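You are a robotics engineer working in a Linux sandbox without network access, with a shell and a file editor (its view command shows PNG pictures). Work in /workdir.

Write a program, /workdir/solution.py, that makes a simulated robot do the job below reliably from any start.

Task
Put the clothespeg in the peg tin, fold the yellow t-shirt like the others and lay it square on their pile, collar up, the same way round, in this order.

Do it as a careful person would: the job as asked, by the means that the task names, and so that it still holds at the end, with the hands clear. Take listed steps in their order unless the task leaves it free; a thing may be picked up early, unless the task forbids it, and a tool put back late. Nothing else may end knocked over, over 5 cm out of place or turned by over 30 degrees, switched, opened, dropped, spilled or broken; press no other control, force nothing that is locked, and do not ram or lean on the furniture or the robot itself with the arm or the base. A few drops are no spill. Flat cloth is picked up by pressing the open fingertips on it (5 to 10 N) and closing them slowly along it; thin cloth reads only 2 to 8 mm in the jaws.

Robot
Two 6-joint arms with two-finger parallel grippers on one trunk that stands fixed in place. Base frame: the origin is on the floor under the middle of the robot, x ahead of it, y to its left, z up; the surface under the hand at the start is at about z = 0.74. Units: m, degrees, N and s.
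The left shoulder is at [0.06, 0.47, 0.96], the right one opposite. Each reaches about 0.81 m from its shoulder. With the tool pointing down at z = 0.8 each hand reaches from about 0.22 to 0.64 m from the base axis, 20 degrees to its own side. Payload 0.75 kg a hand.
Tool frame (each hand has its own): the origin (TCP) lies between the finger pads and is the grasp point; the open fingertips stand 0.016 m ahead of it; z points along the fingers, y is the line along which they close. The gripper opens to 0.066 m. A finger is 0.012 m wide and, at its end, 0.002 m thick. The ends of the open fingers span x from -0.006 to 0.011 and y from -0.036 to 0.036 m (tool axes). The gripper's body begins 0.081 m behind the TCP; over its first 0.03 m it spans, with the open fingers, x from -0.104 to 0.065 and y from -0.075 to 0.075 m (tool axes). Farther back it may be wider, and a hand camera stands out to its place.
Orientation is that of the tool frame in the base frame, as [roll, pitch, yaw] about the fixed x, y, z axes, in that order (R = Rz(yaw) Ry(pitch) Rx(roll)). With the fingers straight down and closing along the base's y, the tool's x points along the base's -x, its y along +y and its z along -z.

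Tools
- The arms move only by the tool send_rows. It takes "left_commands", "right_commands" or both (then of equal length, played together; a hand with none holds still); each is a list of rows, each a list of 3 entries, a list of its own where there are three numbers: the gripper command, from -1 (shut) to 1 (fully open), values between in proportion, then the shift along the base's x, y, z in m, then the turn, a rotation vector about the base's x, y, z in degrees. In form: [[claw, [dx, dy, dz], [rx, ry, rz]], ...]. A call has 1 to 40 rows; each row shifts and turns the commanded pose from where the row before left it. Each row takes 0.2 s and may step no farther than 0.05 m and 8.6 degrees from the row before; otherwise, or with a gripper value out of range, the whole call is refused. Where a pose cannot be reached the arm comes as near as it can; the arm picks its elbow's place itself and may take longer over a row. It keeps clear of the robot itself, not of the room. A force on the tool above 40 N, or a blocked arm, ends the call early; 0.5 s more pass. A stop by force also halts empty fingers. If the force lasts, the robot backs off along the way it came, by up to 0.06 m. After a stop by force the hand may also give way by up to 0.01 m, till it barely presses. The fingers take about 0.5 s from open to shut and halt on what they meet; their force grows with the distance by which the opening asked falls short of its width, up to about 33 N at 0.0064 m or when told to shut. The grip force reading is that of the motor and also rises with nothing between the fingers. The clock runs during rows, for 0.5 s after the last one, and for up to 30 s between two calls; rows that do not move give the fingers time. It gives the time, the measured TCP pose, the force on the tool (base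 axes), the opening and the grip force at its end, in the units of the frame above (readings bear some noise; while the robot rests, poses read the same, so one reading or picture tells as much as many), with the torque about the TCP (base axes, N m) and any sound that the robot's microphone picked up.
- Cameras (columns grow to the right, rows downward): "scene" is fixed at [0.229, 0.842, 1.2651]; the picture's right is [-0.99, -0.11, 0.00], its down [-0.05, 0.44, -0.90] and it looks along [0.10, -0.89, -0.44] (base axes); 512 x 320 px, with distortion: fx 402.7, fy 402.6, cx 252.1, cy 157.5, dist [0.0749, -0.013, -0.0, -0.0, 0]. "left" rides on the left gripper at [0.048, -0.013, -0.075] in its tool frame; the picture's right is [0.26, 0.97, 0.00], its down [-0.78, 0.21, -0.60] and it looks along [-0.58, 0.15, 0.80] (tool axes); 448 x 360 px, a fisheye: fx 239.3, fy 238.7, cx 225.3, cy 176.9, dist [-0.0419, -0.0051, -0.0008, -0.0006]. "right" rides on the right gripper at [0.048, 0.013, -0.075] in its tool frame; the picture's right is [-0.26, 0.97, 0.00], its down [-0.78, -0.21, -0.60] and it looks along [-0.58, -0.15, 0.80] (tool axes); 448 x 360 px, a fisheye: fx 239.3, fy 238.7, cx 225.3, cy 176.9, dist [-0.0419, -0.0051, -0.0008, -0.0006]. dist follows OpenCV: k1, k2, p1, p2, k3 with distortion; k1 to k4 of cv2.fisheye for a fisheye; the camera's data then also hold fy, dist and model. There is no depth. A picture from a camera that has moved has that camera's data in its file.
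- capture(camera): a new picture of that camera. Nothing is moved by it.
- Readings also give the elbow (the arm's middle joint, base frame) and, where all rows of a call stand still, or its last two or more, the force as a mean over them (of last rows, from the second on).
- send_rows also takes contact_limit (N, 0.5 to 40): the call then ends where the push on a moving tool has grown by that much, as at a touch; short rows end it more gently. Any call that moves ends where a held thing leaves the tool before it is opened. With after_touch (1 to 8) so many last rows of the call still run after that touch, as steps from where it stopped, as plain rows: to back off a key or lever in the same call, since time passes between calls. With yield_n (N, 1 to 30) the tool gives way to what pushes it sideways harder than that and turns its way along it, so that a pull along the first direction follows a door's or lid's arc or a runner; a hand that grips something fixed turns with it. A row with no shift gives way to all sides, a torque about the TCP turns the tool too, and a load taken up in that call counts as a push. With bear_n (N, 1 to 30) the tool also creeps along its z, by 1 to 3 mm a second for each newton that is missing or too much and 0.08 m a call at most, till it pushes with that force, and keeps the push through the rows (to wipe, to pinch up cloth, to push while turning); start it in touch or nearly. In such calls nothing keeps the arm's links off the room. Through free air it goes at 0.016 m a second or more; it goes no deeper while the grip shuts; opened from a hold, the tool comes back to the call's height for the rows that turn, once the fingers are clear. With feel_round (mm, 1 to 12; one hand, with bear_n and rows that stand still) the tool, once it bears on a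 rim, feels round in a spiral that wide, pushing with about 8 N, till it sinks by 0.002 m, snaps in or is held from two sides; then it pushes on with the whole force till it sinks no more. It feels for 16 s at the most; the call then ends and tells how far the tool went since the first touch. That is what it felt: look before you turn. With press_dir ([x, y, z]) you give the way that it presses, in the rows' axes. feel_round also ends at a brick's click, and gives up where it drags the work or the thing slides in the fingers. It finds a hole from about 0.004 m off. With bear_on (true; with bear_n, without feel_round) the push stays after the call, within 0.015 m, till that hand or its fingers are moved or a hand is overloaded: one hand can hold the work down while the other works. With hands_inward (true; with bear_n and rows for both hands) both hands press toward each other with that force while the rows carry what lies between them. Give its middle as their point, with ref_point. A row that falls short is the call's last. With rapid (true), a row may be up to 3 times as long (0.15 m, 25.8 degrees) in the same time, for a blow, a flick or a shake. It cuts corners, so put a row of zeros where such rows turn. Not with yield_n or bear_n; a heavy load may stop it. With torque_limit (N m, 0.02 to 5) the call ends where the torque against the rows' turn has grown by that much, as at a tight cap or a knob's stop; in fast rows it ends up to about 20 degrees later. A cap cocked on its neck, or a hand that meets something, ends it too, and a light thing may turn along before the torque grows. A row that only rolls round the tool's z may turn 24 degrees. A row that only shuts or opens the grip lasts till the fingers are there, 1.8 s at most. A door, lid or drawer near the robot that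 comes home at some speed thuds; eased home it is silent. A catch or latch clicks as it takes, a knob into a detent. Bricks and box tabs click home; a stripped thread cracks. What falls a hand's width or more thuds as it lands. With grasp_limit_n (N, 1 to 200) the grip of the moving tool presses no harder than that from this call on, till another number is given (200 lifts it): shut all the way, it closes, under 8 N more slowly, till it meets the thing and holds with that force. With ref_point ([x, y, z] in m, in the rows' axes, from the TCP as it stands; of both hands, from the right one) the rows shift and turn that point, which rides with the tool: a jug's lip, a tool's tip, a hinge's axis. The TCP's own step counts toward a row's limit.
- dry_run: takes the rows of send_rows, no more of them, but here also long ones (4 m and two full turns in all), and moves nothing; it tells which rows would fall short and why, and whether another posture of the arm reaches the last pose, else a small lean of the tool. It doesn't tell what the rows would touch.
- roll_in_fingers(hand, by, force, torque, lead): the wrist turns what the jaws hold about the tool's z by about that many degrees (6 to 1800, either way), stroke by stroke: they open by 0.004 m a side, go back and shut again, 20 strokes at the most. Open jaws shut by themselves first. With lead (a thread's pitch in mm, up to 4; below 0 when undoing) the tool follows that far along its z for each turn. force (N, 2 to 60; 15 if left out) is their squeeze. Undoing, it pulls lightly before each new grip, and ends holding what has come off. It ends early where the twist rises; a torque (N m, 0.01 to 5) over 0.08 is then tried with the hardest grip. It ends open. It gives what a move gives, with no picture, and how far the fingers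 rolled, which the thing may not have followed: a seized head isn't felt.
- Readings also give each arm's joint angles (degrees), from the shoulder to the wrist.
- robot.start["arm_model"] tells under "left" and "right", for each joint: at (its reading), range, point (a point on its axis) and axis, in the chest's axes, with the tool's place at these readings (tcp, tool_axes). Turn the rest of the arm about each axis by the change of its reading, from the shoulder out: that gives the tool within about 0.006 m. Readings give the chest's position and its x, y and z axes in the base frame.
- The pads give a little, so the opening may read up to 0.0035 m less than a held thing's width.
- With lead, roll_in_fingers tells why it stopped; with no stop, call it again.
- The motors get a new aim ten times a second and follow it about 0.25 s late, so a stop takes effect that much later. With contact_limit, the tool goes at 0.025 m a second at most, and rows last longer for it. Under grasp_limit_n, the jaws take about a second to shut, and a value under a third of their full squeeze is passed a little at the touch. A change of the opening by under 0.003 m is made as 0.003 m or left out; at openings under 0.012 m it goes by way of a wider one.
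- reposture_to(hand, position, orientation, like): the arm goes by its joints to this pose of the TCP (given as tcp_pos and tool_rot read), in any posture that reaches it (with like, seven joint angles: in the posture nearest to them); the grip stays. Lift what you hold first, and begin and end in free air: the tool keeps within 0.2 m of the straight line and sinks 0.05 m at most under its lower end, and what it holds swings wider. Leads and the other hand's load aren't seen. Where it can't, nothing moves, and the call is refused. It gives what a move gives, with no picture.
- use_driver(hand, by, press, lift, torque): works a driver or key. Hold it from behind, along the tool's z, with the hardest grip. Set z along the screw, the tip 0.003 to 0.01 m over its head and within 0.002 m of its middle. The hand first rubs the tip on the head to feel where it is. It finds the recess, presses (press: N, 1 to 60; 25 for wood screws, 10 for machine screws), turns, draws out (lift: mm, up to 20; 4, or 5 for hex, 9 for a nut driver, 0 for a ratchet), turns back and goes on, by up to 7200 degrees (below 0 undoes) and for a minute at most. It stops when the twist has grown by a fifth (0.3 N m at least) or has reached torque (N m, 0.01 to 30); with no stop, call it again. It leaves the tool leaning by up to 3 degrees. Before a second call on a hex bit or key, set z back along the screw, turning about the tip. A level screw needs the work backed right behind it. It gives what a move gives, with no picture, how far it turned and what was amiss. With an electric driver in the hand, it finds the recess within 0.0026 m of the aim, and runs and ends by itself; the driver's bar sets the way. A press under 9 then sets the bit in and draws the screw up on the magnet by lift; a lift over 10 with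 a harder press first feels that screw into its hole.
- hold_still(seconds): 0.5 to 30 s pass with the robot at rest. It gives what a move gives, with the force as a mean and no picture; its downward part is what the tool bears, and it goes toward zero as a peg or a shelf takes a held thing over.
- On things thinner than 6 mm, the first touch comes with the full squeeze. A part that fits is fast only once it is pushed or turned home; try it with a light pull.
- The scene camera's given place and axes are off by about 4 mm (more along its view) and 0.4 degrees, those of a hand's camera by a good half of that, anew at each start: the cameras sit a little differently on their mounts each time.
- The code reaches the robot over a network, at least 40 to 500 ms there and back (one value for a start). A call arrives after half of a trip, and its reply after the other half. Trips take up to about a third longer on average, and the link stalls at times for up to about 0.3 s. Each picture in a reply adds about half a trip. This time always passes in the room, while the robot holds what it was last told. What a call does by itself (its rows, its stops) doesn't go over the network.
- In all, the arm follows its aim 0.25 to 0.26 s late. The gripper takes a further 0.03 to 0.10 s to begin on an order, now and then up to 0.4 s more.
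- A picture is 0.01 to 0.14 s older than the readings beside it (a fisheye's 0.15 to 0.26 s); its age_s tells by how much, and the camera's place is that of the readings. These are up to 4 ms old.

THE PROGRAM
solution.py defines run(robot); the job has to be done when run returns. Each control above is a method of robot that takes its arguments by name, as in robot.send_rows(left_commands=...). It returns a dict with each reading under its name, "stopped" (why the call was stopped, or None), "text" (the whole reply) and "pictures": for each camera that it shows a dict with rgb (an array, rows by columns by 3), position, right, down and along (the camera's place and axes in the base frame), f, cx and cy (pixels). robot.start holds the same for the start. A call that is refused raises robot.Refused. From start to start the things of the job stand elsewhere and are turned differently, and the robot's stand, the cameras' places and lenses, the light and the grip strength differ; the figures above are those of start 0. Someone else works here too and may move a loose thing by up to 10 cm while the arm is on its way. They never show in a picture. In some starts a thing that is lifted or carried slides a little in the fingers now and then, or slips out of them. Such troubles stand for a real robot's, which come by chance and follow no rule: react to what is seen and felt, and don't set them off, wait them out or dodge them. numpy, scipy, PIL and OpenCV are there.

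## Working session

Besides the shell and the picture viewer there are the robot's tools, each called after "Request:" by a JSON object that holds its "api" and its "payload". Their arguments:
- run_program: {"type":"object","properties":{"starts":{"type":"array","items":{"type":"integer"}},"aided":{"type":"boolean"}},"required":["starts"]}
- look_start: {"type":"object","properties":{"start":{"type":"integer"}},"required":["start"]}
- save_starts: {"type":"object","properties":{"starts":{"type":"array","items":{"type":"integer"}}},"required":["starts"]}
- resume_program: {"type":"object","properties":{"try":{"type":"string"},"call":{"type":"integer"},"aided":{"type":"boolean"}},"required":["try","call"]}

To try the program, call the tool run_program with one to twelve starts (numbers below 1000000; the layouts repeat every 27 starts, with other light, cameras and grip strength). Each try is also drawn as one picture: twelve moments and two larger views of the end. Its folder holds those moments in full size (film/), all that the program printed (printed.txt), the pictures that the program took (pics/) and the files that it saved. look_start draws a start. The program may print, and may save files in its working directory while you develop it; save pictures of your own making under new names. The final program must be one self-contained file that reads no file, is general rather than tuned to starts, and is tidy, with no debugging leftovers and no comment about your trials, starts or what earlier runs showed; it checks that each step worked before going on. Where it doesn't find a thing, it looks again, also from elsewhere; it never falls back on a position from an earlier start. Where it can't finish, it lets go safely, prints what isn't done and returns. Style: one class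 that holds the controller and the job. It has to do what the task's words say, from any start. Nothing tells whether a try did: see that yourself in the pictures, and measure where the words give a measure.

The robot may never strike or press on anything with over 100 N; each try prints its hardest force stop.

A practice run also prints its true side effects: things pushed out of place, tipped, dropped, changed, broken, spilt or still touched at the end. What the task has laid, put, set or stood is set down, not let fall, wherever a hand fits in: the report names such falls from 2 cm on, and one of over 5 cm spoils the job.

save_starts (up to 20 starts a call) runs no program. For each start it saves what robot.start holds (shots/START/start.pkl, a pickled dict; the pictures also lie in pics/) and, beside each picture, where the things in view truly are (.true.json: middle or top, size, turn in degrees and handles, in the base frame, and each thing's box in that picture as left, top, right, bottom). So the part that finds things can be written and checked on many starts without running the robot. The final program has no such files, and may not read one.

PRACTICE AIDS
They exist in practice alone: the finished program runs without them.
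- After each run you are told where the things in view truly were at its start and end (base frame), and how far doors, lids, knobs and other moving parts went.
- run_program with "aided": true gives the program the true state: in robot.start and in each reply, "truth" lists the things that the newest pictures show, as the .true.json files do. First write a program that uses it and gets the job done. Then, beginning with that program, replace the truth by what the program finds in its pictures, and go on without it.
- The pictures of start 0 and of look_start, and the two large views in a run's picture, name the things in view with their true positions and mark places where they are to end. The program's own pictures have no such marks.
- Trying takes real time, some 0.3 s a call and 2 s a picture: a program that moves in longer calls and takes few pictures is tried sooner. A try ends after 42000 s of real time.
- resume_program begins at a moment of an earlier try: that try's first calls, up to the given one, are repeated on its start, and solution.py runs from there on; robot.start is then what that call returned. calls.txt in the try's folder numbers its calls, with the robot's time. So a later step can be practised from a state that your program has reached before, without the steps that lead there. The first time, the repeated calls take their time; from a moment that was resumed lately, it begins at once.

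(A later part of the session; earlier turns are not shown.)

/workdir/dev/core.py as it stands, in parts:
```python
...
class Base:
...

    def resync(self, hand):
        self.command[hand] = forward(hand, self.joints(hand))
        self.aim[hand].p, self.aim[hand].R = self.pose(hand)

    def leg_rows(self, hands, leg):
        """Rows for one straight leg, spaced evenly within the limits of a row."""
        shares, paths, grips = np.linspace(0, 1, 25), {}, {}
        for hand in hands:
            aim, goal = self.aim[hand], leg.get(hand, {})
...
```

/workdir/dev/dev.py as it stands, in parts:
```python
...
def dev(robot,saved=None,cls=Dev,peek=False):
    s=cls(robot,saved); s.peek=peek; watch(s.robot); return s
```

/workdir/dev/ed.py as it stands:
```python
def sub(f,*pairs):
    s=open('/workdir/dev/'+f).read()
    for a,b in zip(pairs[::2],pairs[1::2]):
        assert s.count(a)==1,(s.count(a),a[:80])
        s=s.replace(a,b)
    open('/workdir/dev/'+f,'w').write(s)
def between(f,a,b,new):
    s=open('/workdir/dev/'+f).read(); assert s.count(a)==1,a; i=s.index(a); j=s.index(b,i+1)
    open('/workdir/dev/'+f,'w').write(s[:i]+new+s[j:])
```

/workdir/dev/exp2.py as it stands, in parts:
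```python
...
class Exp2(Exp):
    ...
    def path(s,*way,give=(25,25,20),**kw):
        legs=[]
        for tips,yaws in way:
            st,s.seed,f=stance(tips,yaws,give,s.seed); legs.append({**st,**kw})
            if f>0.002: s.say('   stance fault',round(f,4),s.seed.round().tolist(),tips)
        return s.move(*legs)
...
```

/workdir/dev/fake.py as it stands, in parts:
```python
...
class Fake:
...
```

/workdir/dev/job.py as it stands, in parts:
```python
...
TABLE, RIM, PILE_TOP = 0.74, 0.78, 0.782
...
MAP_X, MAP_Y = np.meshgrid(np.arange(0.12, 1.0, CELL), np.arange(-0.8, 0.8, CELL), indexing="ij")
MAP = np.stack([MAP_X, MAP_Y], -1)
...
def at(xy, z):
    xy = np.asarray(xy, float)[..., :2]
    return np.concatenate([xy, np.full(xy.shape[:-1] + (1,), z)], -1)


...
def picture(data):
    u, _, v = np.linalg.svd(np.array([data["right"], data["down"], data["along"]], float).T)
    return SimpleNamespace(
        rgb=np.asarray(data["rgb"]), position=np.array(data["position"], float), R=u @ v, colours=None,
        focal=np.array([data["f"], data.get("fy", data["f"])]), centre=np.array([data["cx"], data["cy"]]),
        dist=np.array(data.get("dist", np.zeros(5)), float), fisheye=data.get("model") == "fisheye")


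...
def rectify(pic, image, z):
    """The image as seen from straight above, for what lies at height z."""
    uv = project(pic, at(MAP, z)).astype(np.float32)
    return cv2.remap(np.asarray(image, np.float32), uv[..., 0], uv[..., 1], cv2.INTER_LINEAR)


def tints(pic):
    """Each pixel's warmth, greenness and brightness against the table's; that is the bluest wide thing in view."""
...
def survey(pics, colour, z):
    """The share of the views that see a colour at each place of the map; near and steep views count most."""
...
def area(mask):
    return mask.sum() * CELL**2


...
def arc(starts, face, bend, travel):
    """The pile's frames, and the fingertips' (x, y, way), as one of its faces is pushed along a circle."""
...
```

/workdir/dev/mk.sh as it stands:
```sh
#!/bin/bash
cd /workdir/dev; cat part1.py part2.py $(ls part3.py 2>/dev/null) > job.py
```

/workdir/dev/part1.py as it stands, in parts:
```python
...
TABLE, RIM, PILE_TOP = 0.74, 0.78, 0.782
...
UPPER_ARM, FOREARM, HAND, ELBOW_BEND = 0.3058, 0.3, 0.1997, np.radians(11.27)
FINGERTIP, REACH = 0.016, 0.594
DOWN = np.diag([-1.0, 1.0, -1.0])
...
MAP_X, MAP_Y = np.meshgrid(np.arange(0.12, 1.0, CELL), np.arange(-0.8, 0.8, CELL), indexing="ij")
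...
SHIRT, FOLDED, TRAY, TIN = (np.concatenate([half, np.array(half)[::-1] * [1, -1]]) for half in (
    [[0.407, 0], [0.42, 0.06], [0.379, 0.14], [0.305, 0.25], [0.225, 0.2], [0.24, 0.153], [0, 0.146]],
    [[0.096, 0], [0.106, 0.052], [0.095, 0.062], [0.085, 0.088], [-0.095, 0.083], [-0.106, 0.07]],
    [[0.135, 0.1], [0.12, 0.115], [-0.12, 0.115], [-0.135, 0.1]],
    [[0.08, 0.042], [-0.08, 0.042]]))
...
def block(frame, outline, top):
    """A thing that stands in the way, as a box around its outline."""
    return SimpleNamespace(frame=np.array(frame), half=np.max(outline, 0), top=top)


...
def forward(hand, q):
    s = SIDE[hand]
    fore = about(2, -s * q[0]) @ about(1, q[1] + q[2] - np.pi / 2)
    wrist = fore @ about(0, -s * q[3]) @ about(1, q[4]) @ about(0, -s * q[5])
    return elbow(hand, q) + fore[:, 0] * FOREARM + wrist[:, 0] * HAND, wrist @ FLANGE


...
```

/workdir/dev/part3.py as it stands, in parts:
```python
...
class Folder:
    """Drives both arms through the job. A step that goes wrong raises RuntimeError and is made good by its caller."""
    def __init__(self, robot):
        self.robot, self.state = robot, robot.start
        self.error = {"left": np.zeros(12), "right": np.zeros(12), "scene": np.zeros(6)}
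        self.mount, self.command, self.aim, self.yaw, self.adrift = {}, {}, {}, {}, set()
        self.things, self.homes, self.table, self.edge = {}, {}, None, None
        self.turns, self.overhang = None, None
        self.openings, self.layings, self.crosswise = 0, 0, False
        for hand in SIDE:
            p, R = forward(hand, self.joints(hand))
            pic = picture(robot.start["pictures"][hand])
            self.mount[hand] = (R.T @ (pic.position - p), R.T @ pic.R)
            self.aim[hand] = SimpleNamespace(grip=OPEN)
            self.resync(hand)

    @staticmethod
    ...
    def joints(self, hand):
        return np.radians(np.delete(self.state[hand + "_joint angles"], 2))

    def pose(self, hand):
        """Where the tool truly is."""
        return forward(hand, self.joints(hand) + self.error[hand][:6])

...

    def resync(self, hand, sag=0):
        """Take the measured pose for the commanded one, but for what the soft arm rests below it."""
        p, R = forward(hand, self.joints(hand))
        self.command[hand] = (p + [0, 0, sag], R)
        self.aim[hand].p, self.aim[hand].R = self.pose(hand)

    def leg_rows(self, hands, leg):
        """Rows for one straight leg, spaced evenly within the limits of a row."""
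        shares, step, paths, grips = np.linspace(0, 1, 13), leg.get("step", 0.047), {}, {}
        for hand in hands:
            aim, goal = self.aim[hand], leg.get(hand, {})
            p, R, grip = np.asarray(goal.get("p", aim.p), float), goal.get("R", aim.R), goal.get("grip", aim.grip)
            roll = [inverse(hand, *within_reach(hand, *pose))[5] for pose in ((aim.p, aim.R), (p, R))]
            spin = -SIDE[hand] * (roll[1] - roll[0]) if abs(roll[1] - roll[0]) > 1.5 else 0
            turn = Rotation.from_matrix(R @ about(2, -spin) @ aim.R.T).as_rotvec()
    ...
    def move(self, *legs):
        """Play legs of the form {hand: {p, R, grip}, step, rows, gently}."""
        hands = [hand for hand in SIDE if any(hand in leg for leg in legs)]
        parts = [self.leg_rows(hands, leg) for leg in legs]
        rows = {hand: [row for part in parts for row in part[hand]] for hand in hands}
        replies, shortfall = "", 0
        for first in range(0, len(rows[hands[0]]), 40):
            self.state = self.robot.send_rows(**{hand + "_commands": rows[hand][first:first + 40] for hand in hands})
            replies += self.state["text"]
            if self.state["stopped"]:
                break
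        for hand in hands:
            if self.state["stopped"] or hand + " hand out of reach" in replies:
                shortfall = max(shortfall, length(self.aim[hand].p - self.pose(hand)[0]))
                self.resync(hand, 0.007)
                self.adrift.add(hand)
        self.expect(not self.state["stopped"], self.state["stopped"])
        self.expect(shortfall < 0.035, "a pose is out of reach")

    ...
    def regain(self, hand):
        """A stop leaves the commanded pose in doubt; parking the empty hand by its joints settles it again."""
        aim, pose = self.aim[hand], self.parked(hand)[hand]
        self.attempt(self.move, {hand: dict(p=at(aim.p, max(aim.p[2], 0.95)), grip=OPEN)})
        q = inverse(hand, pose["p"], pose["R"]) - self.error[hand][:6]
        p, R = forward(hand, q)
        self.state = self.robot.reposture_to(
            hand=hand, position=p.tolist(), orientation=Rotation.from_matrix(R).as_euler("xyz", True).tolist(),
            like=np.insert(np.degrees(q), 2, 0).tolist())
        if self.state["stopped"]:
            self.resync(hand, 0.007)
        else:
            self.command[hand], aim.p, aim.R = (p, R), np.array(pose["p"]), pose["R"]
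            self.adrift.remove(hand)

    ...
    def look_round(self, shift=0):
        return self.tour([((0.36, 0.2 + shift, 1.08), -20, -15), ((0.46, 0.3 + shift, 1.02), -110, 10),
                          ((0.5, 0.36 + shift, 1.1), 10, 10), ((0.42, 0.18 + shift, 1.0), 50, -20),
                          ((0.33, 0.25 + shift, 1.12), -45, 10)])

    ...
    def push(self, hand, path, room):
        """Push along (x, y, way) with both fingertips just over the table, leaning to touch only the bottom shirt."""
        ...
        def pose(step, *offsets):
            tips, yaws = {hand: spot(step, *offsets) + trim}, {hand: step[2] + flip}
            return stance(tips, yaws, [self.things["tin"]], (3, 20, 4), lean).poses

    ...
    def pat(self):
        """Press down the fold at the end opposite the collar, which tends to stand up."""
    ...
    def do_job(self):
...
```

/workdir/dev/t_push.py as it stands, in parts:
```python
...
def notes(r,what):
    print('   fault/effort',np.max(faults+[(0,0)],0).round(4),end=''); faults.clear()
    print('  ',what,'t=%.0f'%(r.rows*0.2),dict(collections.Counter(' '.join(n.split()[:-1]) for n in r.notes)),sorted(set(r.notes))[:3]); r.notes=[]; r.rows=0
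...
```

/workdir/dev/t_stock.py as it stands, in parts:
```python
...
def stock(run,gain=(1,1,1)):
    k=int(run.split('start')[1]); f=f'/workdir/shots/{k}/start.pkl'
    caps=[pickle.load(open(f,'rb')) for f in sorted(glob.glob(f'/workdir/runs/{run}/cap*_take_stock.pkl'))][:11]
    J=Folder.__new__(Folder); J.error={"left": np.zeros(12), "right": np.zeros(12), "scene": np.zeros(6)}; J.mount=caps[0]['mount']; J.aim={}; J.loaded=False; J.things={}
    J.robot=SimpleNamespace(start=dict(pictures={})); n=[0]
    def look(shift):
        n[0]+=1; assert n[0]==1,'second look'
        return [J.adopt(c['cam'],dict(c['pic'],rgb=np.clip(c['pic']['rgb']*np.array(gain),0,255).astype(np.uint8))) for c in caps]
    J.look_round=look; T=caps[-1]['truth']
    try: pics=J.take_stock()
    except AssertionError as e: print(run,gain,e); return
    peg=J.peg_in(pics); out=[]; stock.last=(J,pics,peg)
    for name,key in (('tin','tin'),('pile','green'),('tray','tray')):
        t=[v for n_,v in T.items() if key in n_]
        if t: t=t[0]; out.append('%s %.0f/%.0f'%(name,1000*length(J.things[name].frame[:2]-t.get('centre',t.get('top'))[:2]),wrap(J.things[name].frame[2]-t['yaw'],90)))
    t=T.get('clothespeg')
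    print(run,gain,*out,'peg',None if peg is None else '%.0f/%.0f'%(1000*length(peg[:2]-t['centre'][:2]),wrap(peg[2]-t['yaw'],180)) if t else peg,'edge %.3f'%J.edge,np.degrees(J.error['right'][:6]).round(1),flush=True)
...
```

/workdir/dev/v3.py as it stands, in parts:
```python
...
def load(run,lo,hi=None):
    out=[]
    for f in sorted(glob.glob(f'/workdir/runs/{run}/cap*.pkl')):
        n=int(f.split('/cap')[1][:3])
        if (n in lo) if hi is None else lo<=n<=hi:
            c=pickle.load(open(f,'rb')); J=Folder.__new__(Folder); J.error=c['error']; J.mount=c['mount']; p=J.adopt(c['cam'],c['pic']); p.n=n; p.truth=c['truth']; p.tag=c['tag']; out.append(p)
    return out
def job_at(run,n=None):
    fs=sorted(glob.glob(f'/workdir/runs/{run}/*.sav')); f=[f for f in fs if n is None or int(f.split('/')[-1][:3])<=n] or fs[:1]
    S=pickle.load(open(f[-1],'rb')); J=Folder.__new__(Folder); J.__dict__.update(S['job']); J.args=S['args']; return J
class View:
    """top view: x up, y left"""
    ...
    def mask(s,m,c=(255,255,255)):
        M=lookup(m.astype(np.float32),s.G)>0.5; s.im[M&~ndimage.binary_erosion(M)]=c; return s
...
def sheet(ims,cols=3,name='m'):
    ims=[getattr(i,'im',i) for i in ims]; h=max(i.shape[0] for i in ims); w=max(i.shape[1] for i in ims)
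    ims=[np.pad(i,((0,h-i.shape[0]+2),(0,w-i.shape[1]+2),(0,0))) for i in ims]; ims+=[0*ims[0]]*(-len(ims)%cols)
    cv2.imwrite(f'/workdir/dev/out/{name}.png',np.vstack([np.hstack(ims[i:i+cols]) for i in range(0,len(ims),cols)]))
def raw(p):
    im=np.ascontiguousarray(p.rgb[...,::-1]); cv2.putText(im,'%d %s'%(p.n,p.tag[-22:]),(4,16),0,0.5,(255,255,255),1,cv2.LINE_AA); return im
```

Request:
{"api": "run_program", "payload": {"starts": [0,38], "aided": true}}

```text
start 0: the program ran to its end; ended at 29 s after 17 calls; force stops 0; side effects: none; picture: runs/027_start0/film.png
truly, at the start (base frame, m): clothespeg middle [0.305, 0.135, 0.748], turned 12.0 degrees; yellow t-shirt middle [0.44, 0.342, 0.777], its own corners (two of the hem, then the upper outer ends) [[0.42, 0.326, 0.745], [0.442, 0.374, 0.746], [0.43, 0.432, 0.745], [0.476, 0.283, 0.745]], the middle of its top edge [0.444, 0.368, 0.813], 18% lying open; washing tray middle [0.439, 0.35, 0.76], turned -106.0 degrees; folded green t-shirt middle [0.425, -0.335, 0.771], turned -91.0 degrees; folded blue t-shirt middle [0.435, -0.344, 0.75], turned -93.0 degrees
truly, at the end (base frame, m): clothespeg middle [0.305, 0.135, 0.748], turned 12.0 degrees; wash tin top [0.684, -0.304, 0.744], turned -99.0 degrees; yellow t-shirt middle [0.44, 0.342, 0.777], its own corners (two of the hem, then the upper outer ends) [[0.42, 0.326, 0.745], [0.442, 0.374, 0.746], [0.43, 0.432, 0.745], [0.476, 0.283, 0.745]], the middle of its top edge [0.444, 0.368, 0.813], 18% lying open; folded green t-shirt middle [0.425, -0.335, 0.771], turned -91.0 degrees; folded blue t-shirt middle [0.435, -0.344, 0.75], turned -93.0 degrees; washing tray middle [0.439, 0.35, 0.76], turned -106.0 degrees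; peg tin middle [0.684, -0.304, 0.762], turned -99.0 degrees
start 0.06 [('l', [0.4, 4.2, -3.0], [-0.1, 0.5, 0.7]), ('r', [-2.0, -1.1, 4.3], [0.8, 1.0, -0.5])]
start -0.06 [('l', [-0.8, 3.9, -3.8], [-0.0, 0.6, 0.7]), ('r', [-2.0, -3.2, 4.3], [0.7, 1.0, -0.5])]
clock: 7.2 | left_tcp_pos: [0.3415, 0.4189, 1.0345] | left_tool_rot: [-179.7, -0.9, 155.0] | left_contact_force: [3.7, -1.2, 0.9] | left_torque: [-0.05, -0.04, 0.05] | left_gripper_width: 0.0659 | left_gripper_force: 0.0 | left_joint angles: [10.3, -12.8, 0.0, 108.9, 0.0, 85.0, -14.8] | left_elbow: [0.0511, 0.472, 
clock: 9.6 | left_tcp_pos: [0.3405, 0.4191, 1.0342] | left_tool_rot: [-179.7, -1.2, 155.0] | left_contact_force: [2.9, -0.6, 0.9] | left_torque: [-0.07, -0.03, 0.01] | left_gripper_width: 0.0659 | left_gripper_force: 0.1 | left_joint angles: [10.3, -12.9, 0.0, 109.0, -0.1, 85.2, -14.8] | left_elbow: [0.0511, 0.472,
regained 0.06 [('l', [-2.5, 4.8, -9.2], [0.5, 1.2, 0.5]), ('r', [-2.6, -3.1, -9.4], [-0.7, 1.4, -0.6])]
regained -0.06 [('l', [-3.0, 2.8, -8.2], [0.6, 1.0, 0.6]), ('r', [-2.4, -3.9, -8.9], [-0.6, 1.2, -0.7])]
after reach 0.06 [('l', [1.7, 5.5, -6.4], [0.3, 0.2, 0.7]), ('r', [-2.4, -4.5, -4.1], [-0.1, -0.4, -0.7])]
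after reach -0.06 [('l', [0.6, 6.1, -6.4], [0.2, -0.0, 0.7]), ('r', [-1.1, -4.6, -4.3], [-0.5, -0.2, -0.2])]
regained 0.06 [('l', [-3.3, 3.5, -8.4], [0.7, 1.4, 0.5]), ('r', [-4.7, -2.9, -8.1], [-0.9, 1.7, -0.6])]
regained -0.06 [('l', [-2.6, 3.5, -10.2], [0.7, 1.2, 0.3]), ('r', [-2.4, -1.2, -8.4], [-0.7, 1.4, -0.3])]

start 38: the program ran to its end; ended at 28 s after 17 calls; force stops 0; side effects: none; picture: runs/027_start38/film.png
truly, at the start (base frame, m): clothespeg middle [0.442, 0.042, 0.748], turned 144.0 degrees; yellow t-shirt middle [0.547, 0.285, 0.777], its own corners (two of the hem, then the upper outer ends) [[0.536, 0.262, 0.745], [0.534, 0.315, 0.746], [0.496, 0.361, 0.745], [0.606, 0.25, 0.745]], the middle of its top edge [0.539, 0.31, 0.813], 18% lying open; washing tray middle [0.542, 0.292, 0.76], turned -79.0 degrees
truly, at the end (base frame, m): clothespeg middle [0.442, 0.042, 0.748], turned 144.0 degrees; yellow t-shirt middle [0.547, 0.285, 0.777], its own corners (two of the hem, then the upper outer ends) [[0.536, 0.262, 0.745], [0.534, 0.315, 0.746], [0.496, 0.361, 0.745], [0.606, 0.25, 0.745]], the middle of its top edge [0.539, 0.31, 0.813], 18% lying open; washing tray middle [0.542, 0.292, 0.76], turned -79.0 degrees; folded green t-shirt middle [0.477, -0.485, 0.771], turned -98.0 degrees; folded blue t-shirt middle [0.485, -0.5, 0.75], turned -101.0 degrees; peg tin middle [0.716, -0.427, 0.762], turned -97.0 degrees
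start 0.06 [('l', [-1.0, 3.7, -0.4], [-0.4, 0.5, 0.4]), ('r', [-1.0, -4.9, 1.2], [0.5, 1.1, -0.5])]
start -0.06 [('l', [-4.4, 2.1, -0.7], [-0.5, 0.4, 0.4]), ('r', [-1.6, -2.6, 2.0], [0.9, 0.9, -0.6])]
clock: 6.6 | left_tcp_pos: [0.3415, 0.4181, 1.0345] | left_tool_rot: [-179.8, -0.9, 155.0] | left_contact_force: [3.8, -0.6, 1.1] | left_torque: [-0.04, -0.02, 0.05] | left_gripper_width: 0.066 | left_gripper_force: 0.0 | left_joint angles: [10.5, -12.9, 0.0, 108.9, -0.1, 84.9, -14.5] | left_elbow: [0.051, 0.472, 1
clock: 8.9 | left_tcp_pos: [0.3404, 0.4185, 1.0344] | left_tool_rot: [-179.8, -1.0, 155.0] | left_contact_force: [2.6, -0.6, 1.1] | left_torque: [-0.03, -0.06, 0.07] | left_gripper_width: 0.066 | left_gripper_force: 0.0 | left_joint angles: [10.4, -13.0, 0.0, 109.1, 0.0, 85.0, -14.6] | left_elbow: [0.051, 0.472, 1.
regained 0.06 [('l', [-5.0, 3.1, -7.9], [0.8, 1.4, 0.4]), ('r', [-2.4, -1.6, -7.9], [-0.6, 1.1, -0.4])]
regained -0.06 [('l', [-4.8, 2.6, -9.2], [0.6, 1.2, 0.7]), ('r', [-1.2, -4.1, -10.8], [-0.4, 1.0, -0.3])]
after reach 0.06 [('l', [0.4, 4.4, -3.5], [-0.2, -0.7, 0.2]), ('r', [1.7, -5.1, -1.2], [-0.3, 0.3, -0.8])]
after reach -0.06 [('l', [1.2, 5.2, -1.7], [-0.2, -0.9, 0.3]), ('r', [1.7, -3.7, -1.2], [-0.3, 0.1, -0.5])]
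regained 0.06 [('l', [-2.6, 3.1, -8.7], [0.6, 1.3, 0.6]), ('r', [-5.0, -6.6, -9.7], [-0.6, 1.1, -0.4])]
regained -0.06 [('l', [-1.3, 6.7, -8.2], [0.7, 1.1, 0.6]), ('r', [-4.5, -2.8, -8.9], [-0.7, 1.2, -0.8])]
```

```bash
cd /workdir/dev; cat > e5.py <<'EOF'
from ed import *
f='part3.py'
between(f,'    def resync(self','    def leg_rows','''    def resync(self, hand):
        """Take the measured pose for the commanded one, till the hand is free to regain that exactly."""
        p, R = forward(hand, self.joints(hand))
        self.command[hand] = (p + [0, 0, SAG / 2], R)
        self.aim[hand].p, self.aim[hand].R = self.pose(hand)
        self.adrift.add(hand)

''')
sub(f,'''                self.resync(hand, 0.007)
                self.adrift.add(hand)
''','''                self.resync(hand)
''','''            self.resync(hand, 0.007)
''','''            self.resync(hand)
''','''        """A stop leaves the commanded pose in doubt; parking the empty hand by its joints settles it again."""
''','''        """Park an empty hand by its joints, which fixes its commanded pose; that lies higher by the arm's sag."""
''','''            hand=hand, position=p.tolist(), orientation=Rotation.from_matrix(R).as_euler("xyz", True).tolist(),
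            like=np.insert(np.degrees(q), 2, 0).tolist())
''','''            hand=hand, position=(p + [0, 0, SAG]).tolist(), like=np.insert(np.degrees(q), 2, 0).tolist(),
            orientation=Rotation.from_matrix(R).as_euler("xyz", True).tolist())
''')
sub('part1.py','FINGERTIP, REACH = 0.016, 0.594','FINGERTIP, REACH, SAG = 0.016, 0.594, 0.009')
EOF
python3 e5.py; ./mk.sh; cat > ../solution.py <<'EOF'
import sys; sys.path.insert(0,'/workdir/dev')
from dev import *
def run(robot):
    dev(robot).do_job()
EOF
python3 - <<'EOF'
import sys; sys.path.insert(0,'/workdir/dev')
from fake import *
F=Fake(3); F.reposture_to=lambda **k:(F.pose.__setitem__(k['hand'],(np.array(k['position'])-[0,0,SAG],Rotation.from_euler('xyz',k['orientation'],degrees=True).as_matrix())),dict(F.state))[1]
J=Folder(F); J.look_round(); J.things['pile']=block([0.45,-0.1,-60],FOLDED,PILE_TOP); J.things['tin']=block([0.7,-0.4,-90],TIN,RIM); J.pat(); print(F.notes[:10],F.rows)
J.push('right',arc(J.things['pile'].frame,0,0,np.arange(12)*0.01)[1],np.ones(MAP_X.shape)); print(F.notes[:10],F.rows)
EOF
```

```text
['right jump 57'] 110.5
['right jump 57'] 151.5
```

Request:
{"api": "run_program", "payload": {"starts": [28,31], "aided": true}}

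```text
start 28: the program crashed; ended at 630 s after 411 calls; force stops 0; side effects: wash pile was pushed out of place; picture: runs/028_start28/film.png
truly, at the start (base frame, m): clothespeg middle [0.393, 0.107, 0.748], turned -1.0 degrees; yellow t-shirt middle [0.497, 0.321, 0.777], its own corners (two of the hem, then the upper outer ends) [[0.485, 0.299, 0.745], [0.486, 0.351, 0.746], [0.45, 0.399, 0.745], [0.554, 0.282, 0.745]], the middle of its top edge [0.49, 0.346, 0.813], 18% lying open; washing tray middle [0.492, 0.328, 0.76], turned -82.0 degrees
truly, at the end (base frame, m): clothespeg middle [0.743, -0.406, 0.752], turned 85.0 degrees; yellow t-shirt middle [0.477, 0.034, 0.745], its own corners (two of the hem, then the upper outer ends) [[0.704, -0.119, 0.755], [0.682, 0.186, 0.753], [0.379, 0.127, 0.758], [0.429, -0.114, 0.764]], the middle of its top edge [0.297, 0.045, 0.742], 83% lying open; washing tray middle [0.49, 0.535, 0.76], turned -90.0 degrees
Peg: stopped in row 5 (left hand): the held thing left the tool; the commanded pose is now the measured one
Shirt: the pile is not in sight
Shirt: the pile is not in sight
Shirt: a pinch came up empty
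Traceback (most recent call last):
  File "solution.py", line 4, in run
    dev(robot).do_job()
    ~~~~~~~~~~~~~~~~~^^
  File "/workdir/dev/job.py", line 1431, in do_job
    while undone and self.attempt(steps[undone[0]]):
                     ~~~~~~~~~~~~^^^^^^^^^^^^^^^^^^
  File "/workdir/dev/job.py", line 1412, in attempt
    step(*arguments)
    ~~~~^^^^^^^^^^^^
  File "/workdir/dev/job.py", line 1401, in fold_shirt
    if self.advance():
       ~~~~~~~~~~~~^^
  File "/workdir/dev/dev.py", line 67, in g
    if L.count.get('advance',0)>LIMIT['advance'] or L.count.get('set_down',0)>LIMIT['trouble']: raise SystemError('step limit')
                                                                                                ^^^^^^^^^^^^^^^^^^^^^^^^^^^^^^^
SystemError: step limit

start 31: the program ran to its end; ended at 730 s after 391 calls; force stops 0; side effects: none; picture: runs/028_start31/film.png
truly, at the start (base frame, m): clothespeg middle [0.457, 0.054, 0.748], turned 123.0 degrees; yellow t-shirt middle [0.482, 0.303, 0.777], its own corners (two of the hem, then the upper outer ends) [[0.468, 0.282, 0.745], [0.471, 0.334, 0.746], [0.439, 0.384, 0.745], [0.536, 0.262, 0.745]], the middle of its top edge [0.476, 0.329, 0.813], 18% lying open; washing tray middle [0.477, 0.311, 0.76], turned -85.0 degrees
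truly, at the end (base frame, m): clothespeg middle [0.65, -0.362, 0.752], turned -108.0 degrees; wash tin top [0.647, -0.363, 0.744], turned -107.0 degrees; yellow t-shirt middle [0.42, -0.413, 0.796], its own corners (two of the hem, then the upper outer ends) [[0.511, -0.409, 0.783], [0.49, -0.437, 0.785], [0.444, -0.401, 0.783], [0.454, -0.458, 0.791]], the middle of its top edge [0.525, -0.439, 0.784], 26% lying open; folded green t-shirt middle [0.429, -0.423, 0.771], turned -100.0 degrees; folded blue t-shirt middle [0.436, -0.429, 0.75], turned -101.0 degrees; washing tray middle [0.474, 0.315, 0.76], turned -85.0 degrees; peg tin middle [0.647, -0.363, 0.762], turned -107.0 degrees
Done.
```

```bash
cd /workdir/dev; python3 steps.py 028_start28 028_start31
```

```text
== 028_start28
regain regain grasp_peg [#29 deliver_peg stopped in row 5 (left hand): the held thi] regain grasp_peg grasp_peg make_room 
#96 t=136 lift_heap open_out t t spread 
#134 t=197 ov0.89 noSh spread 
#152 t=221 ov0.94 lay_flat 
#166 t=245 ov0.91 open=T halve0.006 fetch_pile p[#210 find_pile the pile is not in sight] 
#212 t=314 ov0.81 lay_flat 
#226 t=339 ov0.95 open=T halve0.006 fetch_pile p[#270 find_pile the pile is not in sight] 
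#272 t=409 ov0.84 lay_flat [#285 pinch a pinch came up empty] 
#286 t=426 ov0.85 open=F lay_flat 
#300 t=450 ov0.91 open=F noHold take_end open_out t spread 
#325 t=491 ov0.82 lay_flat 
#339 t=514 ov0.87 noSh noHold take_end open_out t spread 
#365 t=554 ov0.92 noSh spread 
#383 t=578 ov0.83 lay_flat 
#397 t=602 ov0.87 open=F lay_flat 
end #411 t=630
== 028_start31
regain regain grasp_peg grasp_peg make_room 
#68 t=126 lift_heap open_out t t spread 
#107 t=199 ov0.90 noSh spread 
#125 t=232 ov0.71 take_end open_out t spread 
#151 t=282 ov0.91 noSh spread 
#168 t=313 ov0.87 lay_flat 
#182 t=344 ov0.78 noSh noHold take_end open_out t spread 
#208 t=394 ov0.91 lay_flat 
#222 t=423 ov0.92 open=T halve0.006 fetch_pile pppptake_halved drape verify ppppverify 
end #391 t=730
```

View /workdir/runs/028_start28/film.png

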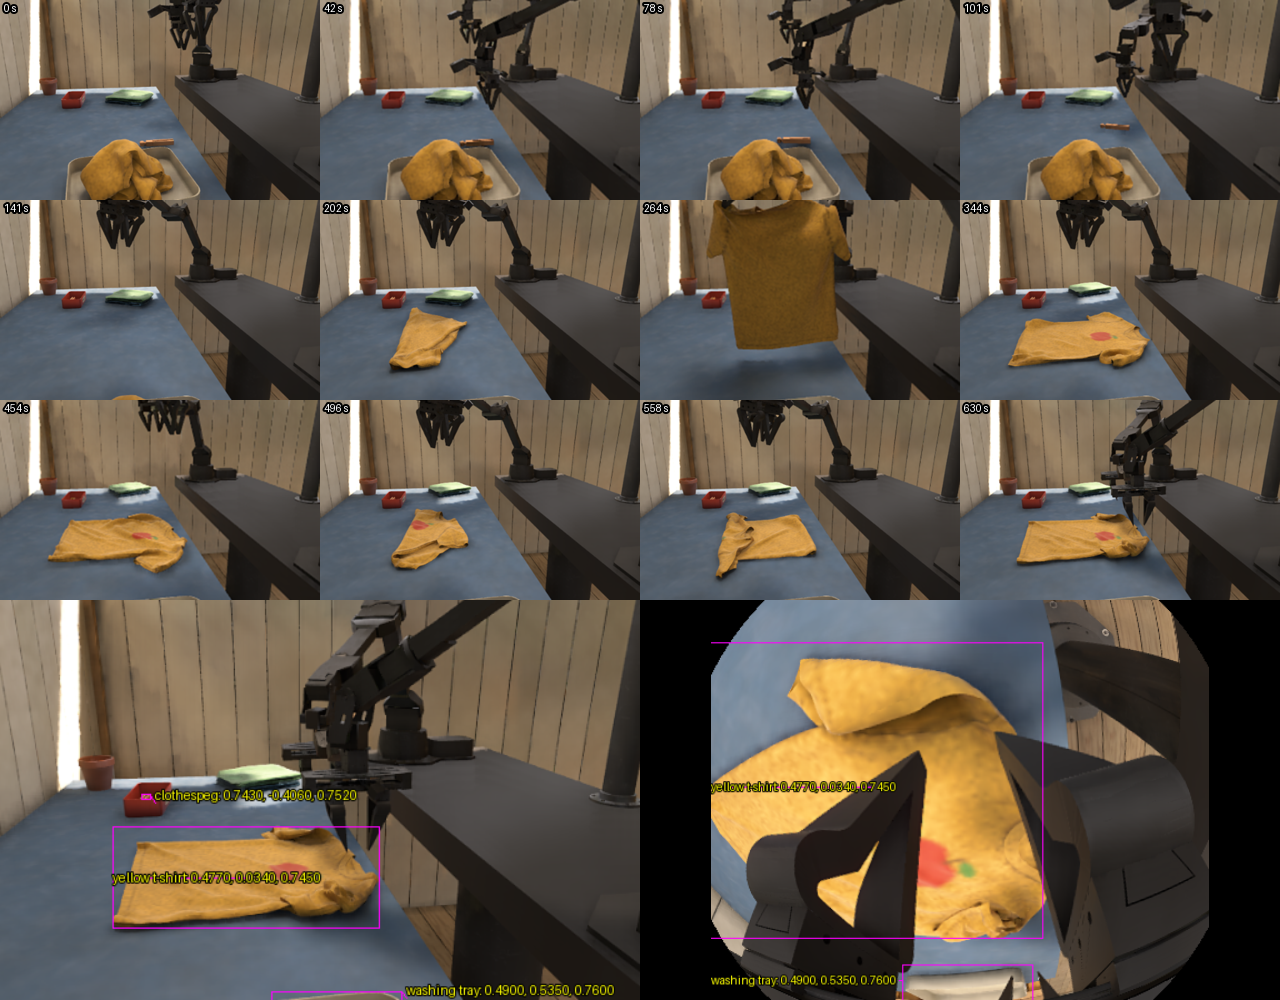

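```bash
cd /workdir/dev; grep -n "real" ../runs/028_start28/log.txt | awk 'NR%40==1' | cut -c1-90; tail -1 ../runs/028_start31/log.txt | cut -c1-90; awk '/> fetch_pile/{f=1} f{print} /! find_pile/{exit}' ../runs/028_start28/log.txt | cut -c1-230; python3 - <<'EOF'
from v3 import *
P=load('028_start28',196,212); J=job_at('028_start28',200)
ims=[raw(p) for p in P][:6]
V=View(P[:6],z=PILE_TOP,xr=(0.2,0.8),yr=(-0.85,-0.15),res=0.0017).mask(survey(P[:6],'green',PILE_TOP-0.005)>0.5,(0,0,255)).mask(J.table>-0.04,(255,0,0))
sheet(ims+[V],4)
EOF
```

```text
3:#1 take_stock.regain [0.8 s,1 rows,real 2/2]  | l [0.298,0.192,1.096] e[1,0,-2] lean 1 F
86:#82 make_room.find_pile [120.3 s,5 rows,real 7/334]  | l [0.34,0.42,1.04] e[0,-2,2] lea
156:#144 advance.pinch [208.8 s,1 rows,real 20/1483]  | l [0.529,0.203,0.794] e[-6,5,-15] 
228:#199 fetch_pile.push [298.9 s,4 rows,real 3/2383]  | r [0.346,-0.471,0.884] e[-4,-5,-2
305:#260 fetch_pile.find_pile [398.2 s,20 rows,real 14/3083]  | l [0.34,0.42,1.04] e[1,-3,
389:#323 spread.tauten [486.7 s,1 rows,real 15/4875]  | l [0.42,0.34,1.096] e[0,-13,-2] le
465:#380 spread.tauten [572.6 s,1 rows,real 17/6326]  | l [0.42,0.354,1.096] e[2,-9,1] lea
#391  [730.1 s,4 rows,real 5/7755]  | l [0.34,0.42,1.04] e[0,-2,4] lean 1 F[3,-2,1] w66.0 
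   > fetch_pile [<frame=[0.438, -0.192, 88.595] fold=0.190 mask=arr(220, 400) top=left>]
      best_push [('right', '[0.45, -0.305, 603.275]', '[0.368, -0.521, 654.841]'), np.float64(6.0)] (cpu 0.0)
    > push [right arr(19, 3) arr(220, 400)]
#190 fetch_pile.push [289.1 s,10 rows,real 19/2352]  | l [0.34,0.42,1.04] e[-2,-4,4] lean 1 F[3,-1,2] w66.0 | r [0.469,-0.268,0.775] e[-1,-2,7] lean 22 F[2,2,1] w66.0
#191 fetch_pile.push [289.9 s,1 rows,real 2/2353]  | r [0.47,-0.267,0.752] e[-5,-5,3] lean 23 F[-5,-3,2] w66.0
#192 fetch_pile.push [290.8 s,2 rows,real 2/2355]  | r [0.454,-0.298,0.756] e[-3,5,-2] lean 23 F[5,5,1] w66.0
#193 fetch_pile.push [291.8 s,2 rows,real 3/2358]  | r [0.436,-0.32,0.758] e[-3,0,-3] lean 23 F[4,3,-1] w66.0
#194 fetch_pile.push [293.0 s,3 rows,real 4/2363]  | r [0.406,-0.363,0.759] e[-2,-1,-3] lean 23 F[4,3,-3] w66.0
#195 fetch_pile.push [294.2 s,3 rows,real 5/2368]  | r [0.383,-0.41,0.76] e[-2,0,0] lean 23 F[3,2,-2] w66.0
#196 fetch_pile.push [295.3 s,3 rows,real 5/2372]  | r [0.37,-0.462,0.759] e[-2,1,1] lean 22 F[3,1,-3] w66.0
#197 fetch_pile.push [296.5 s,3 rows,real 5/2377]  | r [0.368,-0.516,0.758] e[0,0,1] lean 22 F[3,0,-2] w66.0
#198 fetch_pile.push [297.5 s,2 rows,real 3/2380]  | r [0.367,-0.516,0.758] e[0,0,2] lean 22 F[3,1,-2] w66.0
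#199 fetch_pile.push [298.9 s,4 rows,real 3/2383]  | r [0.346,-0.471,0.884] e[-4,-5,-2] lean 22 F[-1,0,-2] w66.0
    > find_pile [[0.452, -0.582, 384.841]]
#200 fetch_pile.find_pile [303.4 s,20 rows,real 8/2392]  | l [0.34,0.42,1.04] e[-3,-3,4] lean 1 F[2,-2,0] w66.0 | r [0.409,-0.556,1.06] e[0,-1,-1] lean 1 F[-4,1,-4] w66.0
#202 fetch_pile.find_pile [305.1 s,5 rows,real 3/2396]  | l [0.34,0.42,1.04] e[-3,-3,4] lean 1 F[2,-1,0] w66.0 | r [0.342,-0.58,1.06] e[5,-1,2] lean 1 F[3,0,2] w66.0
     = pile_in None (cpu 0.1)
#204 fetch_pile.find_pile [306.9 s,5 rows,real 5/2403]  | l [0.34,0.42,1.04] e[-3,-3,4] lean 1 F[1,0,0] w66.0 | r [0.438,-0.533,1.06] e[-1,-6,-1] lean 1 F[-4,1,-3] w66.0
#206 fetch_pile.find_pile [308.6 s,5 rows,real 4/2408]  | l [0.34,0.42,1.04] e[-3,-3,4] lean 1 F[1,-1,0] w66.0 | r [0.373,-0.562,1.06] e[7,-3,0] lean 1 F[4,-2,2] w66.0
     = pile_in None (cpu 0.2)
#208 fetch_pile.find_pile [310.7 s,6 rows,real 8/2418]  | l [0.34,0.42,1.04] e[-3,-3,4] lean 1 F[1,-1,0] w66.0 | r [0.375,-0.351,1.06] e[0,-4,-1] lean 2 F[-3,-2,-2] w66.0
#210 fetch_pile.find_pile [312.4 s,5 rows,real 6/2425]  | l [0.34,0.42,1.04] e[-3,-3,4] lean 1 F[1,0,0] w66.0 | r [0.333,-0.409,1.06] e[3,-1,2] lean 1 F[3,1,2] w66.0
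     = pile_in None (cpu 0.2)
     ! find_pile the pile is not in sight
```

View /workdir/dev/out/m.png

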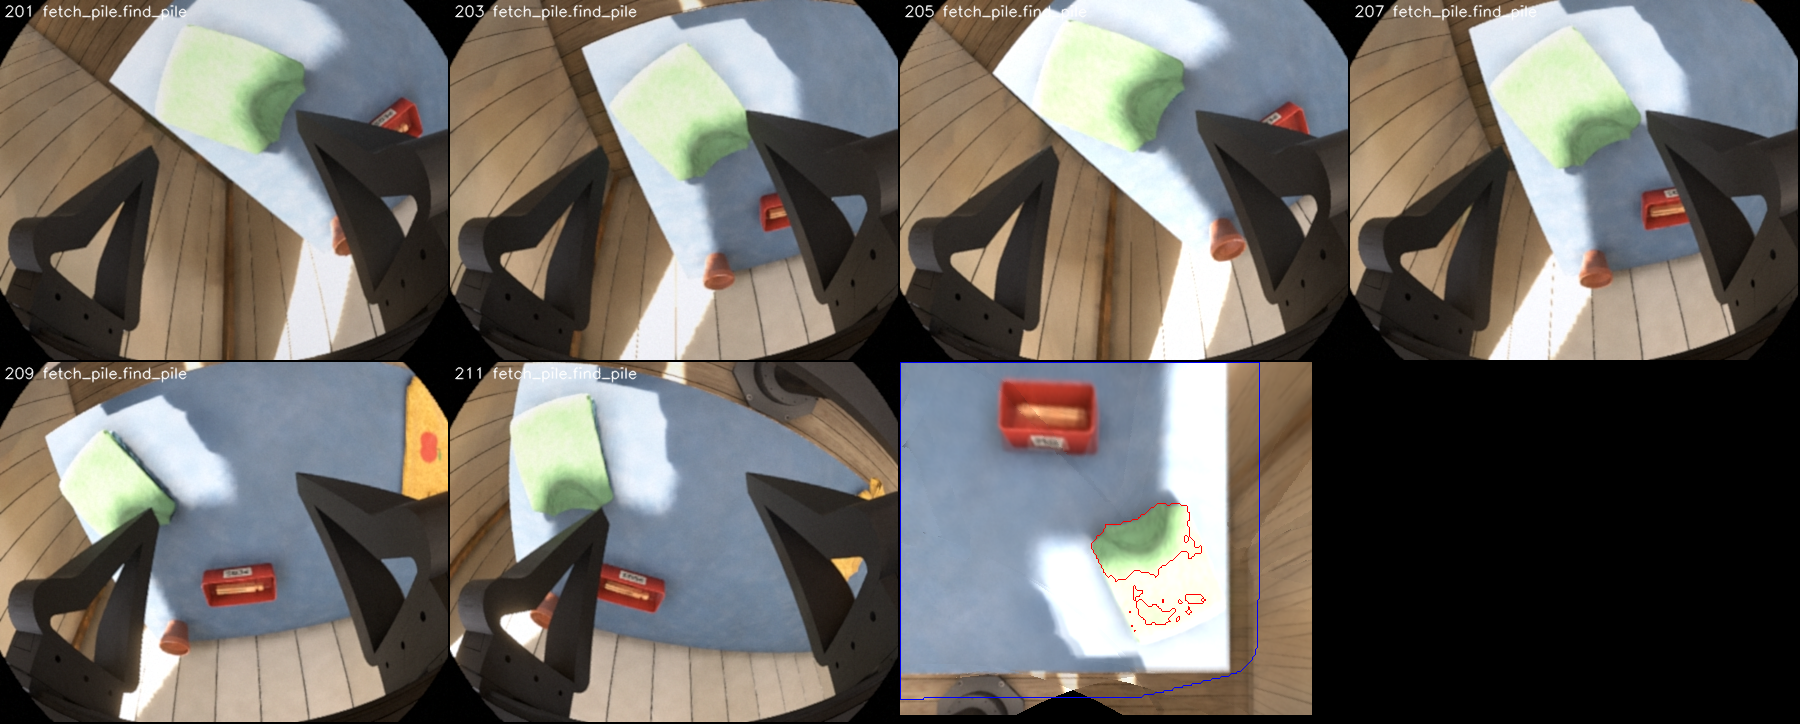

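```bash
cd /workdir/dev; python3 - <<'EOF'
from v3 import *
P=load('028_start28',196,212)
p=P[1]; w,g,l=tints(p); rgb=cv2.GaussianBlur(p.rgb.astype(np.float32),(0,0),0.7)
for name,(x,y) in dict(green_sun=(200,100),green_sun2=(180,100),green_edge=(168,100),green_edge2=(185,75),green_top=(235,52),green_shade=(270,125),table_sun=(170,60),table_sun2=(310,80),table_sun3=(190,160),table=(380,100),wall_sun=(230,320),wall=(90,100),floor=(380,300)).items():
    print(name,rgb[y,x].round(),'warm %.2f green %.3f light %.2f'%(w[y,x],g[y,x],l[y,x]))
print([ (rgb[100,x].round().astype(int).tolist(),round(float(g[100,x]),3)) for x in range(150,190,3)])
ims=[]
for p in (P[0],P[1],P[4]):
    w,g,l=tints(p); ims+=[cv2.applyColorMap(np.clip(g*1000+60,0,255).astype(np.uint8),cv2.COLORMAP_TURBO),cv2.applyColorMap(np.clip(w*300+60,0,255).astype(np.uint8),cv2.COLORMAP_TURBO)]
sheet(ims,4)
EOF
```

```text
green_sun [221. 237. 199.] warm 0.34 green 0.125 light 1.59
green_sun2 [232. 241. 214.] warm 0.32 green 0.082 light 1.61
green_edge [236. 237. 228.] warm 0.28 green 0.029 light 1.59
green_edge2 [205. 213. 216.] warm 0.19 green 0.017 light 1.45
green_top [230. 235. 213.] warm 0.31 green 0.066 light 1.58
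green_shade [150. 187. 135.] warm 0.34 green 0.275 light 1.26
table_sun [216. 227. 238.] warm 0.14 green 0.007 light 1.60
table_sun2 [227. 236. 245.] warm 0.16 green 0.006 light 1.65
table_sun3 [212. 228. 243.] warm 0.11 green 0.014 light 1.63
table [117. 130. 147.] warm 0.02 green -0.001 light 0.99
wall_sun [240. 240. 246.] warm 0.21 green -0.003 light 1.65
wall [133. 106.  77.] warm 0.77 green 0.049 light 0.90
floor [65. 56. 46.] warm 0.57 green 0.034 light 0.45
[([78, 64, 49], 0.041), ([189, 195, 200], 0.01), ([203, 218, 231], 0.013), ([200, 215, 227], 0.017), ([218, 225, 227], 0.017), ([237, 239, 232], 0.025), ([236, 237, 228], 0.029), ([238, 239, 230], 0.029), ([234, 239, 219], 0.058), ([231, 238, 213], 0.075), ([232, 241, 214], 0.082), ([226, 237, 207], 0.1), ([225, 239, 204], 0.112), ([223, 240, 202], 0.126)]
```

View /workdir/dev/out/m.png

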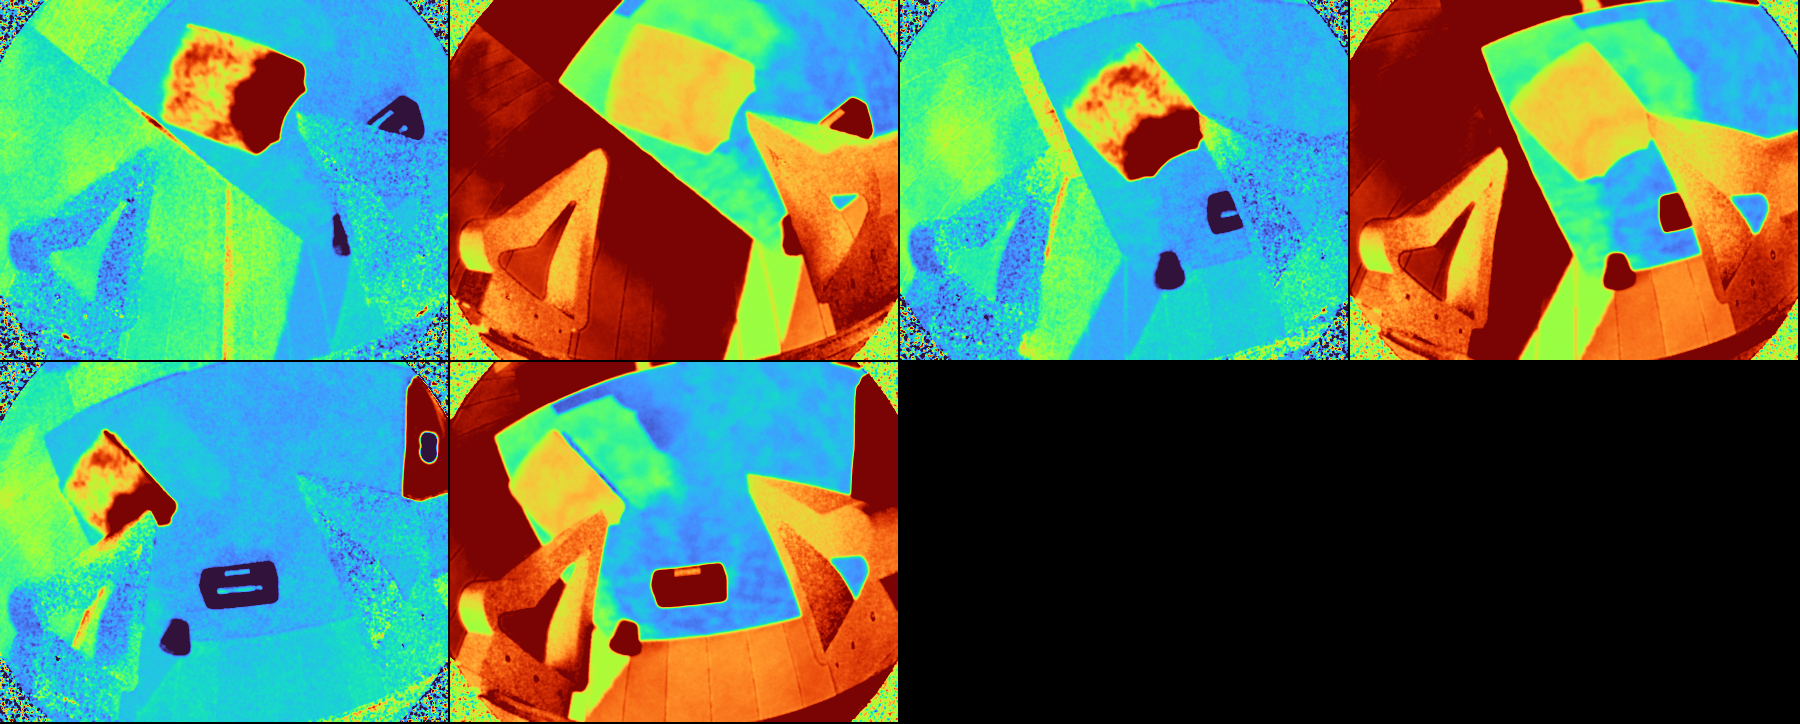

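```bash
cd /workdir/dev; python3 - <<'EOF'
from v3 import *
import os
rows=[]
for k in sorted(os.listdir('/workdir/shots'),key=int):
    S=pickle.load(open(f'/workdir/shots/{k}/start.pkl','rb')); out=[]
    for n,d in S['pictures'].items():
        p=picture(d); w,g,l=tints(p); m=p.rgb.max(2).astype(float); tab=np.median(m[(abs(w)<0.05)&(abs(g)<0.05)&(l>0.5)])
        T=(at(MAP,TABLE)); L=rectify(p,l,TABLE); on=(MAP_X>0.38)&(MAP_X<0.78)&(abs(MAP_Y)<0.58)&(rectify(p,np.ones(l.shape),TABLE)>0.99)
        sun=on&(L>1.4)&(rectify(p,w,TABLE)<0.25)
        out.append('%s top%3.0f tab%3.0f sun%4.0f'%(n[0],np.percentile(m,99.9),tab,area(sun)*1e4))
        if n=='scene': s=area(sun)*1e4
    rows.append((s,k,out))
for s,k,o in sorted(rows,reverse=True)[:22]: print(k,*o,sep=' | ')
ims=[]
for s,k,o in sorted(rows,reverse=True)[:16]:
    S=pickle.load(open(f'/workdir/shots/{k}/start.pkl','rb')); im=np.ascontiguousarray(S['pictures']['scene']['rgb'][...,::-1]); cv2.putText(im,k,(5,20),0,0.7,(0,0,255),2); ims.append(cv2.resize(im,None,fx=0.8,fy=0.8))
sheet(ims,4)
EOF
```

```text
9 | s top222 tab131 sun   0 | r top247 tab152 sun   0 | l top248 tab155 sun   0
8 | s top230 tab 97 sun   0 | r top251 tab172 sun   0 | l top255 tab147 sun   0
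7 | s top255 tab170 sun   0 | r top238 tab160 sun   0 | l top226 tab155 sun   0
6 | s top255 tab134 sun   0 | r top239 tab169 sun   0 | l top255 tab181 sun   0
5 | s top225 tab144 sun   0 | r top255 tab183 sun   0 | l top255 tab170 sun   0
4 | s top255 tab159 sun   0 | r top255 tab198 sun   0 | l top255 tab188 sun   0
3 | s top255 tab137 sun   0 | r top255 tab174 sun   0 | l top232 tab136 sun   0
26 | s top242 tab105 sun   0 | r top255 tab174 sun   0 | l top248 tab159 sun   0
25 | s top248 tab151 sun   0 | r top255 tab183 sun   0 | l top255 tab169 sun   0
24 | s top229 tab145 sun   0 | r top255 tab178 sun   0 | l top239 tab138 sun   0
23 | s top247 tab149 sun   0 | r top242 tab173 sun   0 | l top255 tab197 sun   0
22 | s top228 tab143 sun   0 | r top245 tab171 sun   0 | l top241 tab159 sun   0
21 | s top242 tab162 sun   0 | r top254 tab181 sun   0 | l top255 tab174 sun   0
20 | s top233 tab138 sun   0 | r top245 tab170 sun   0 | l top255 tab184 sun   0
2 | s top255 tab116 sun   0 | r top253 tab176 sun   0 | l top225 tab129 sun   0
19 | s top204 tab128 sun   0 | r top252 tab182 sun   0 | l top255 tab182 sun   0
18 | s top224 tab139 sun   0 | r top226 tab154 sun   0 | l top244 tab137 sun   0
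17 | s top240 tab133 sun   0 | r top235 tab157 sun   0 | l top244 tab143 sun   0
16 | s top204 tab118 sun   0 | r top245 tab153 sun   0 | l top218 tab131 sun   0
15 | s top186 tab109 sun   0 | r top220 tab133 sun   0 | l top250 tab145 sun   0
14 | s top240 tab157 sun   0 | r top241 tab189 sun   0 | l top255 tab171 sun   0
139 | s top255 tab133 sun   0 | r top219 tab165 sun   0 | l top255 tab161 sun   0
```

```bash
cd /workdir/dev; python3 - <<'EOF'
from v3 import *
import os
ims=[]
for k in sorted(os.listdir('/workdir/shots'),key=int):
    S=pickle.load(open(f'/workdir/shots/{k}/start.pkl','rb')); im=np.ascontiguousarray(S['pictures']['scene']['rgb'][100:,:400,::-1]); cv2.putText(im,k,(5,25),0,0.9,(0,0,255),2); ims.append(cv2.resize(im,None,fx=0.55,fy=0.55,interpolation=cv2.INTER_AREA))
sheet(ims,8)
EOF
```

```text
(no output)
```

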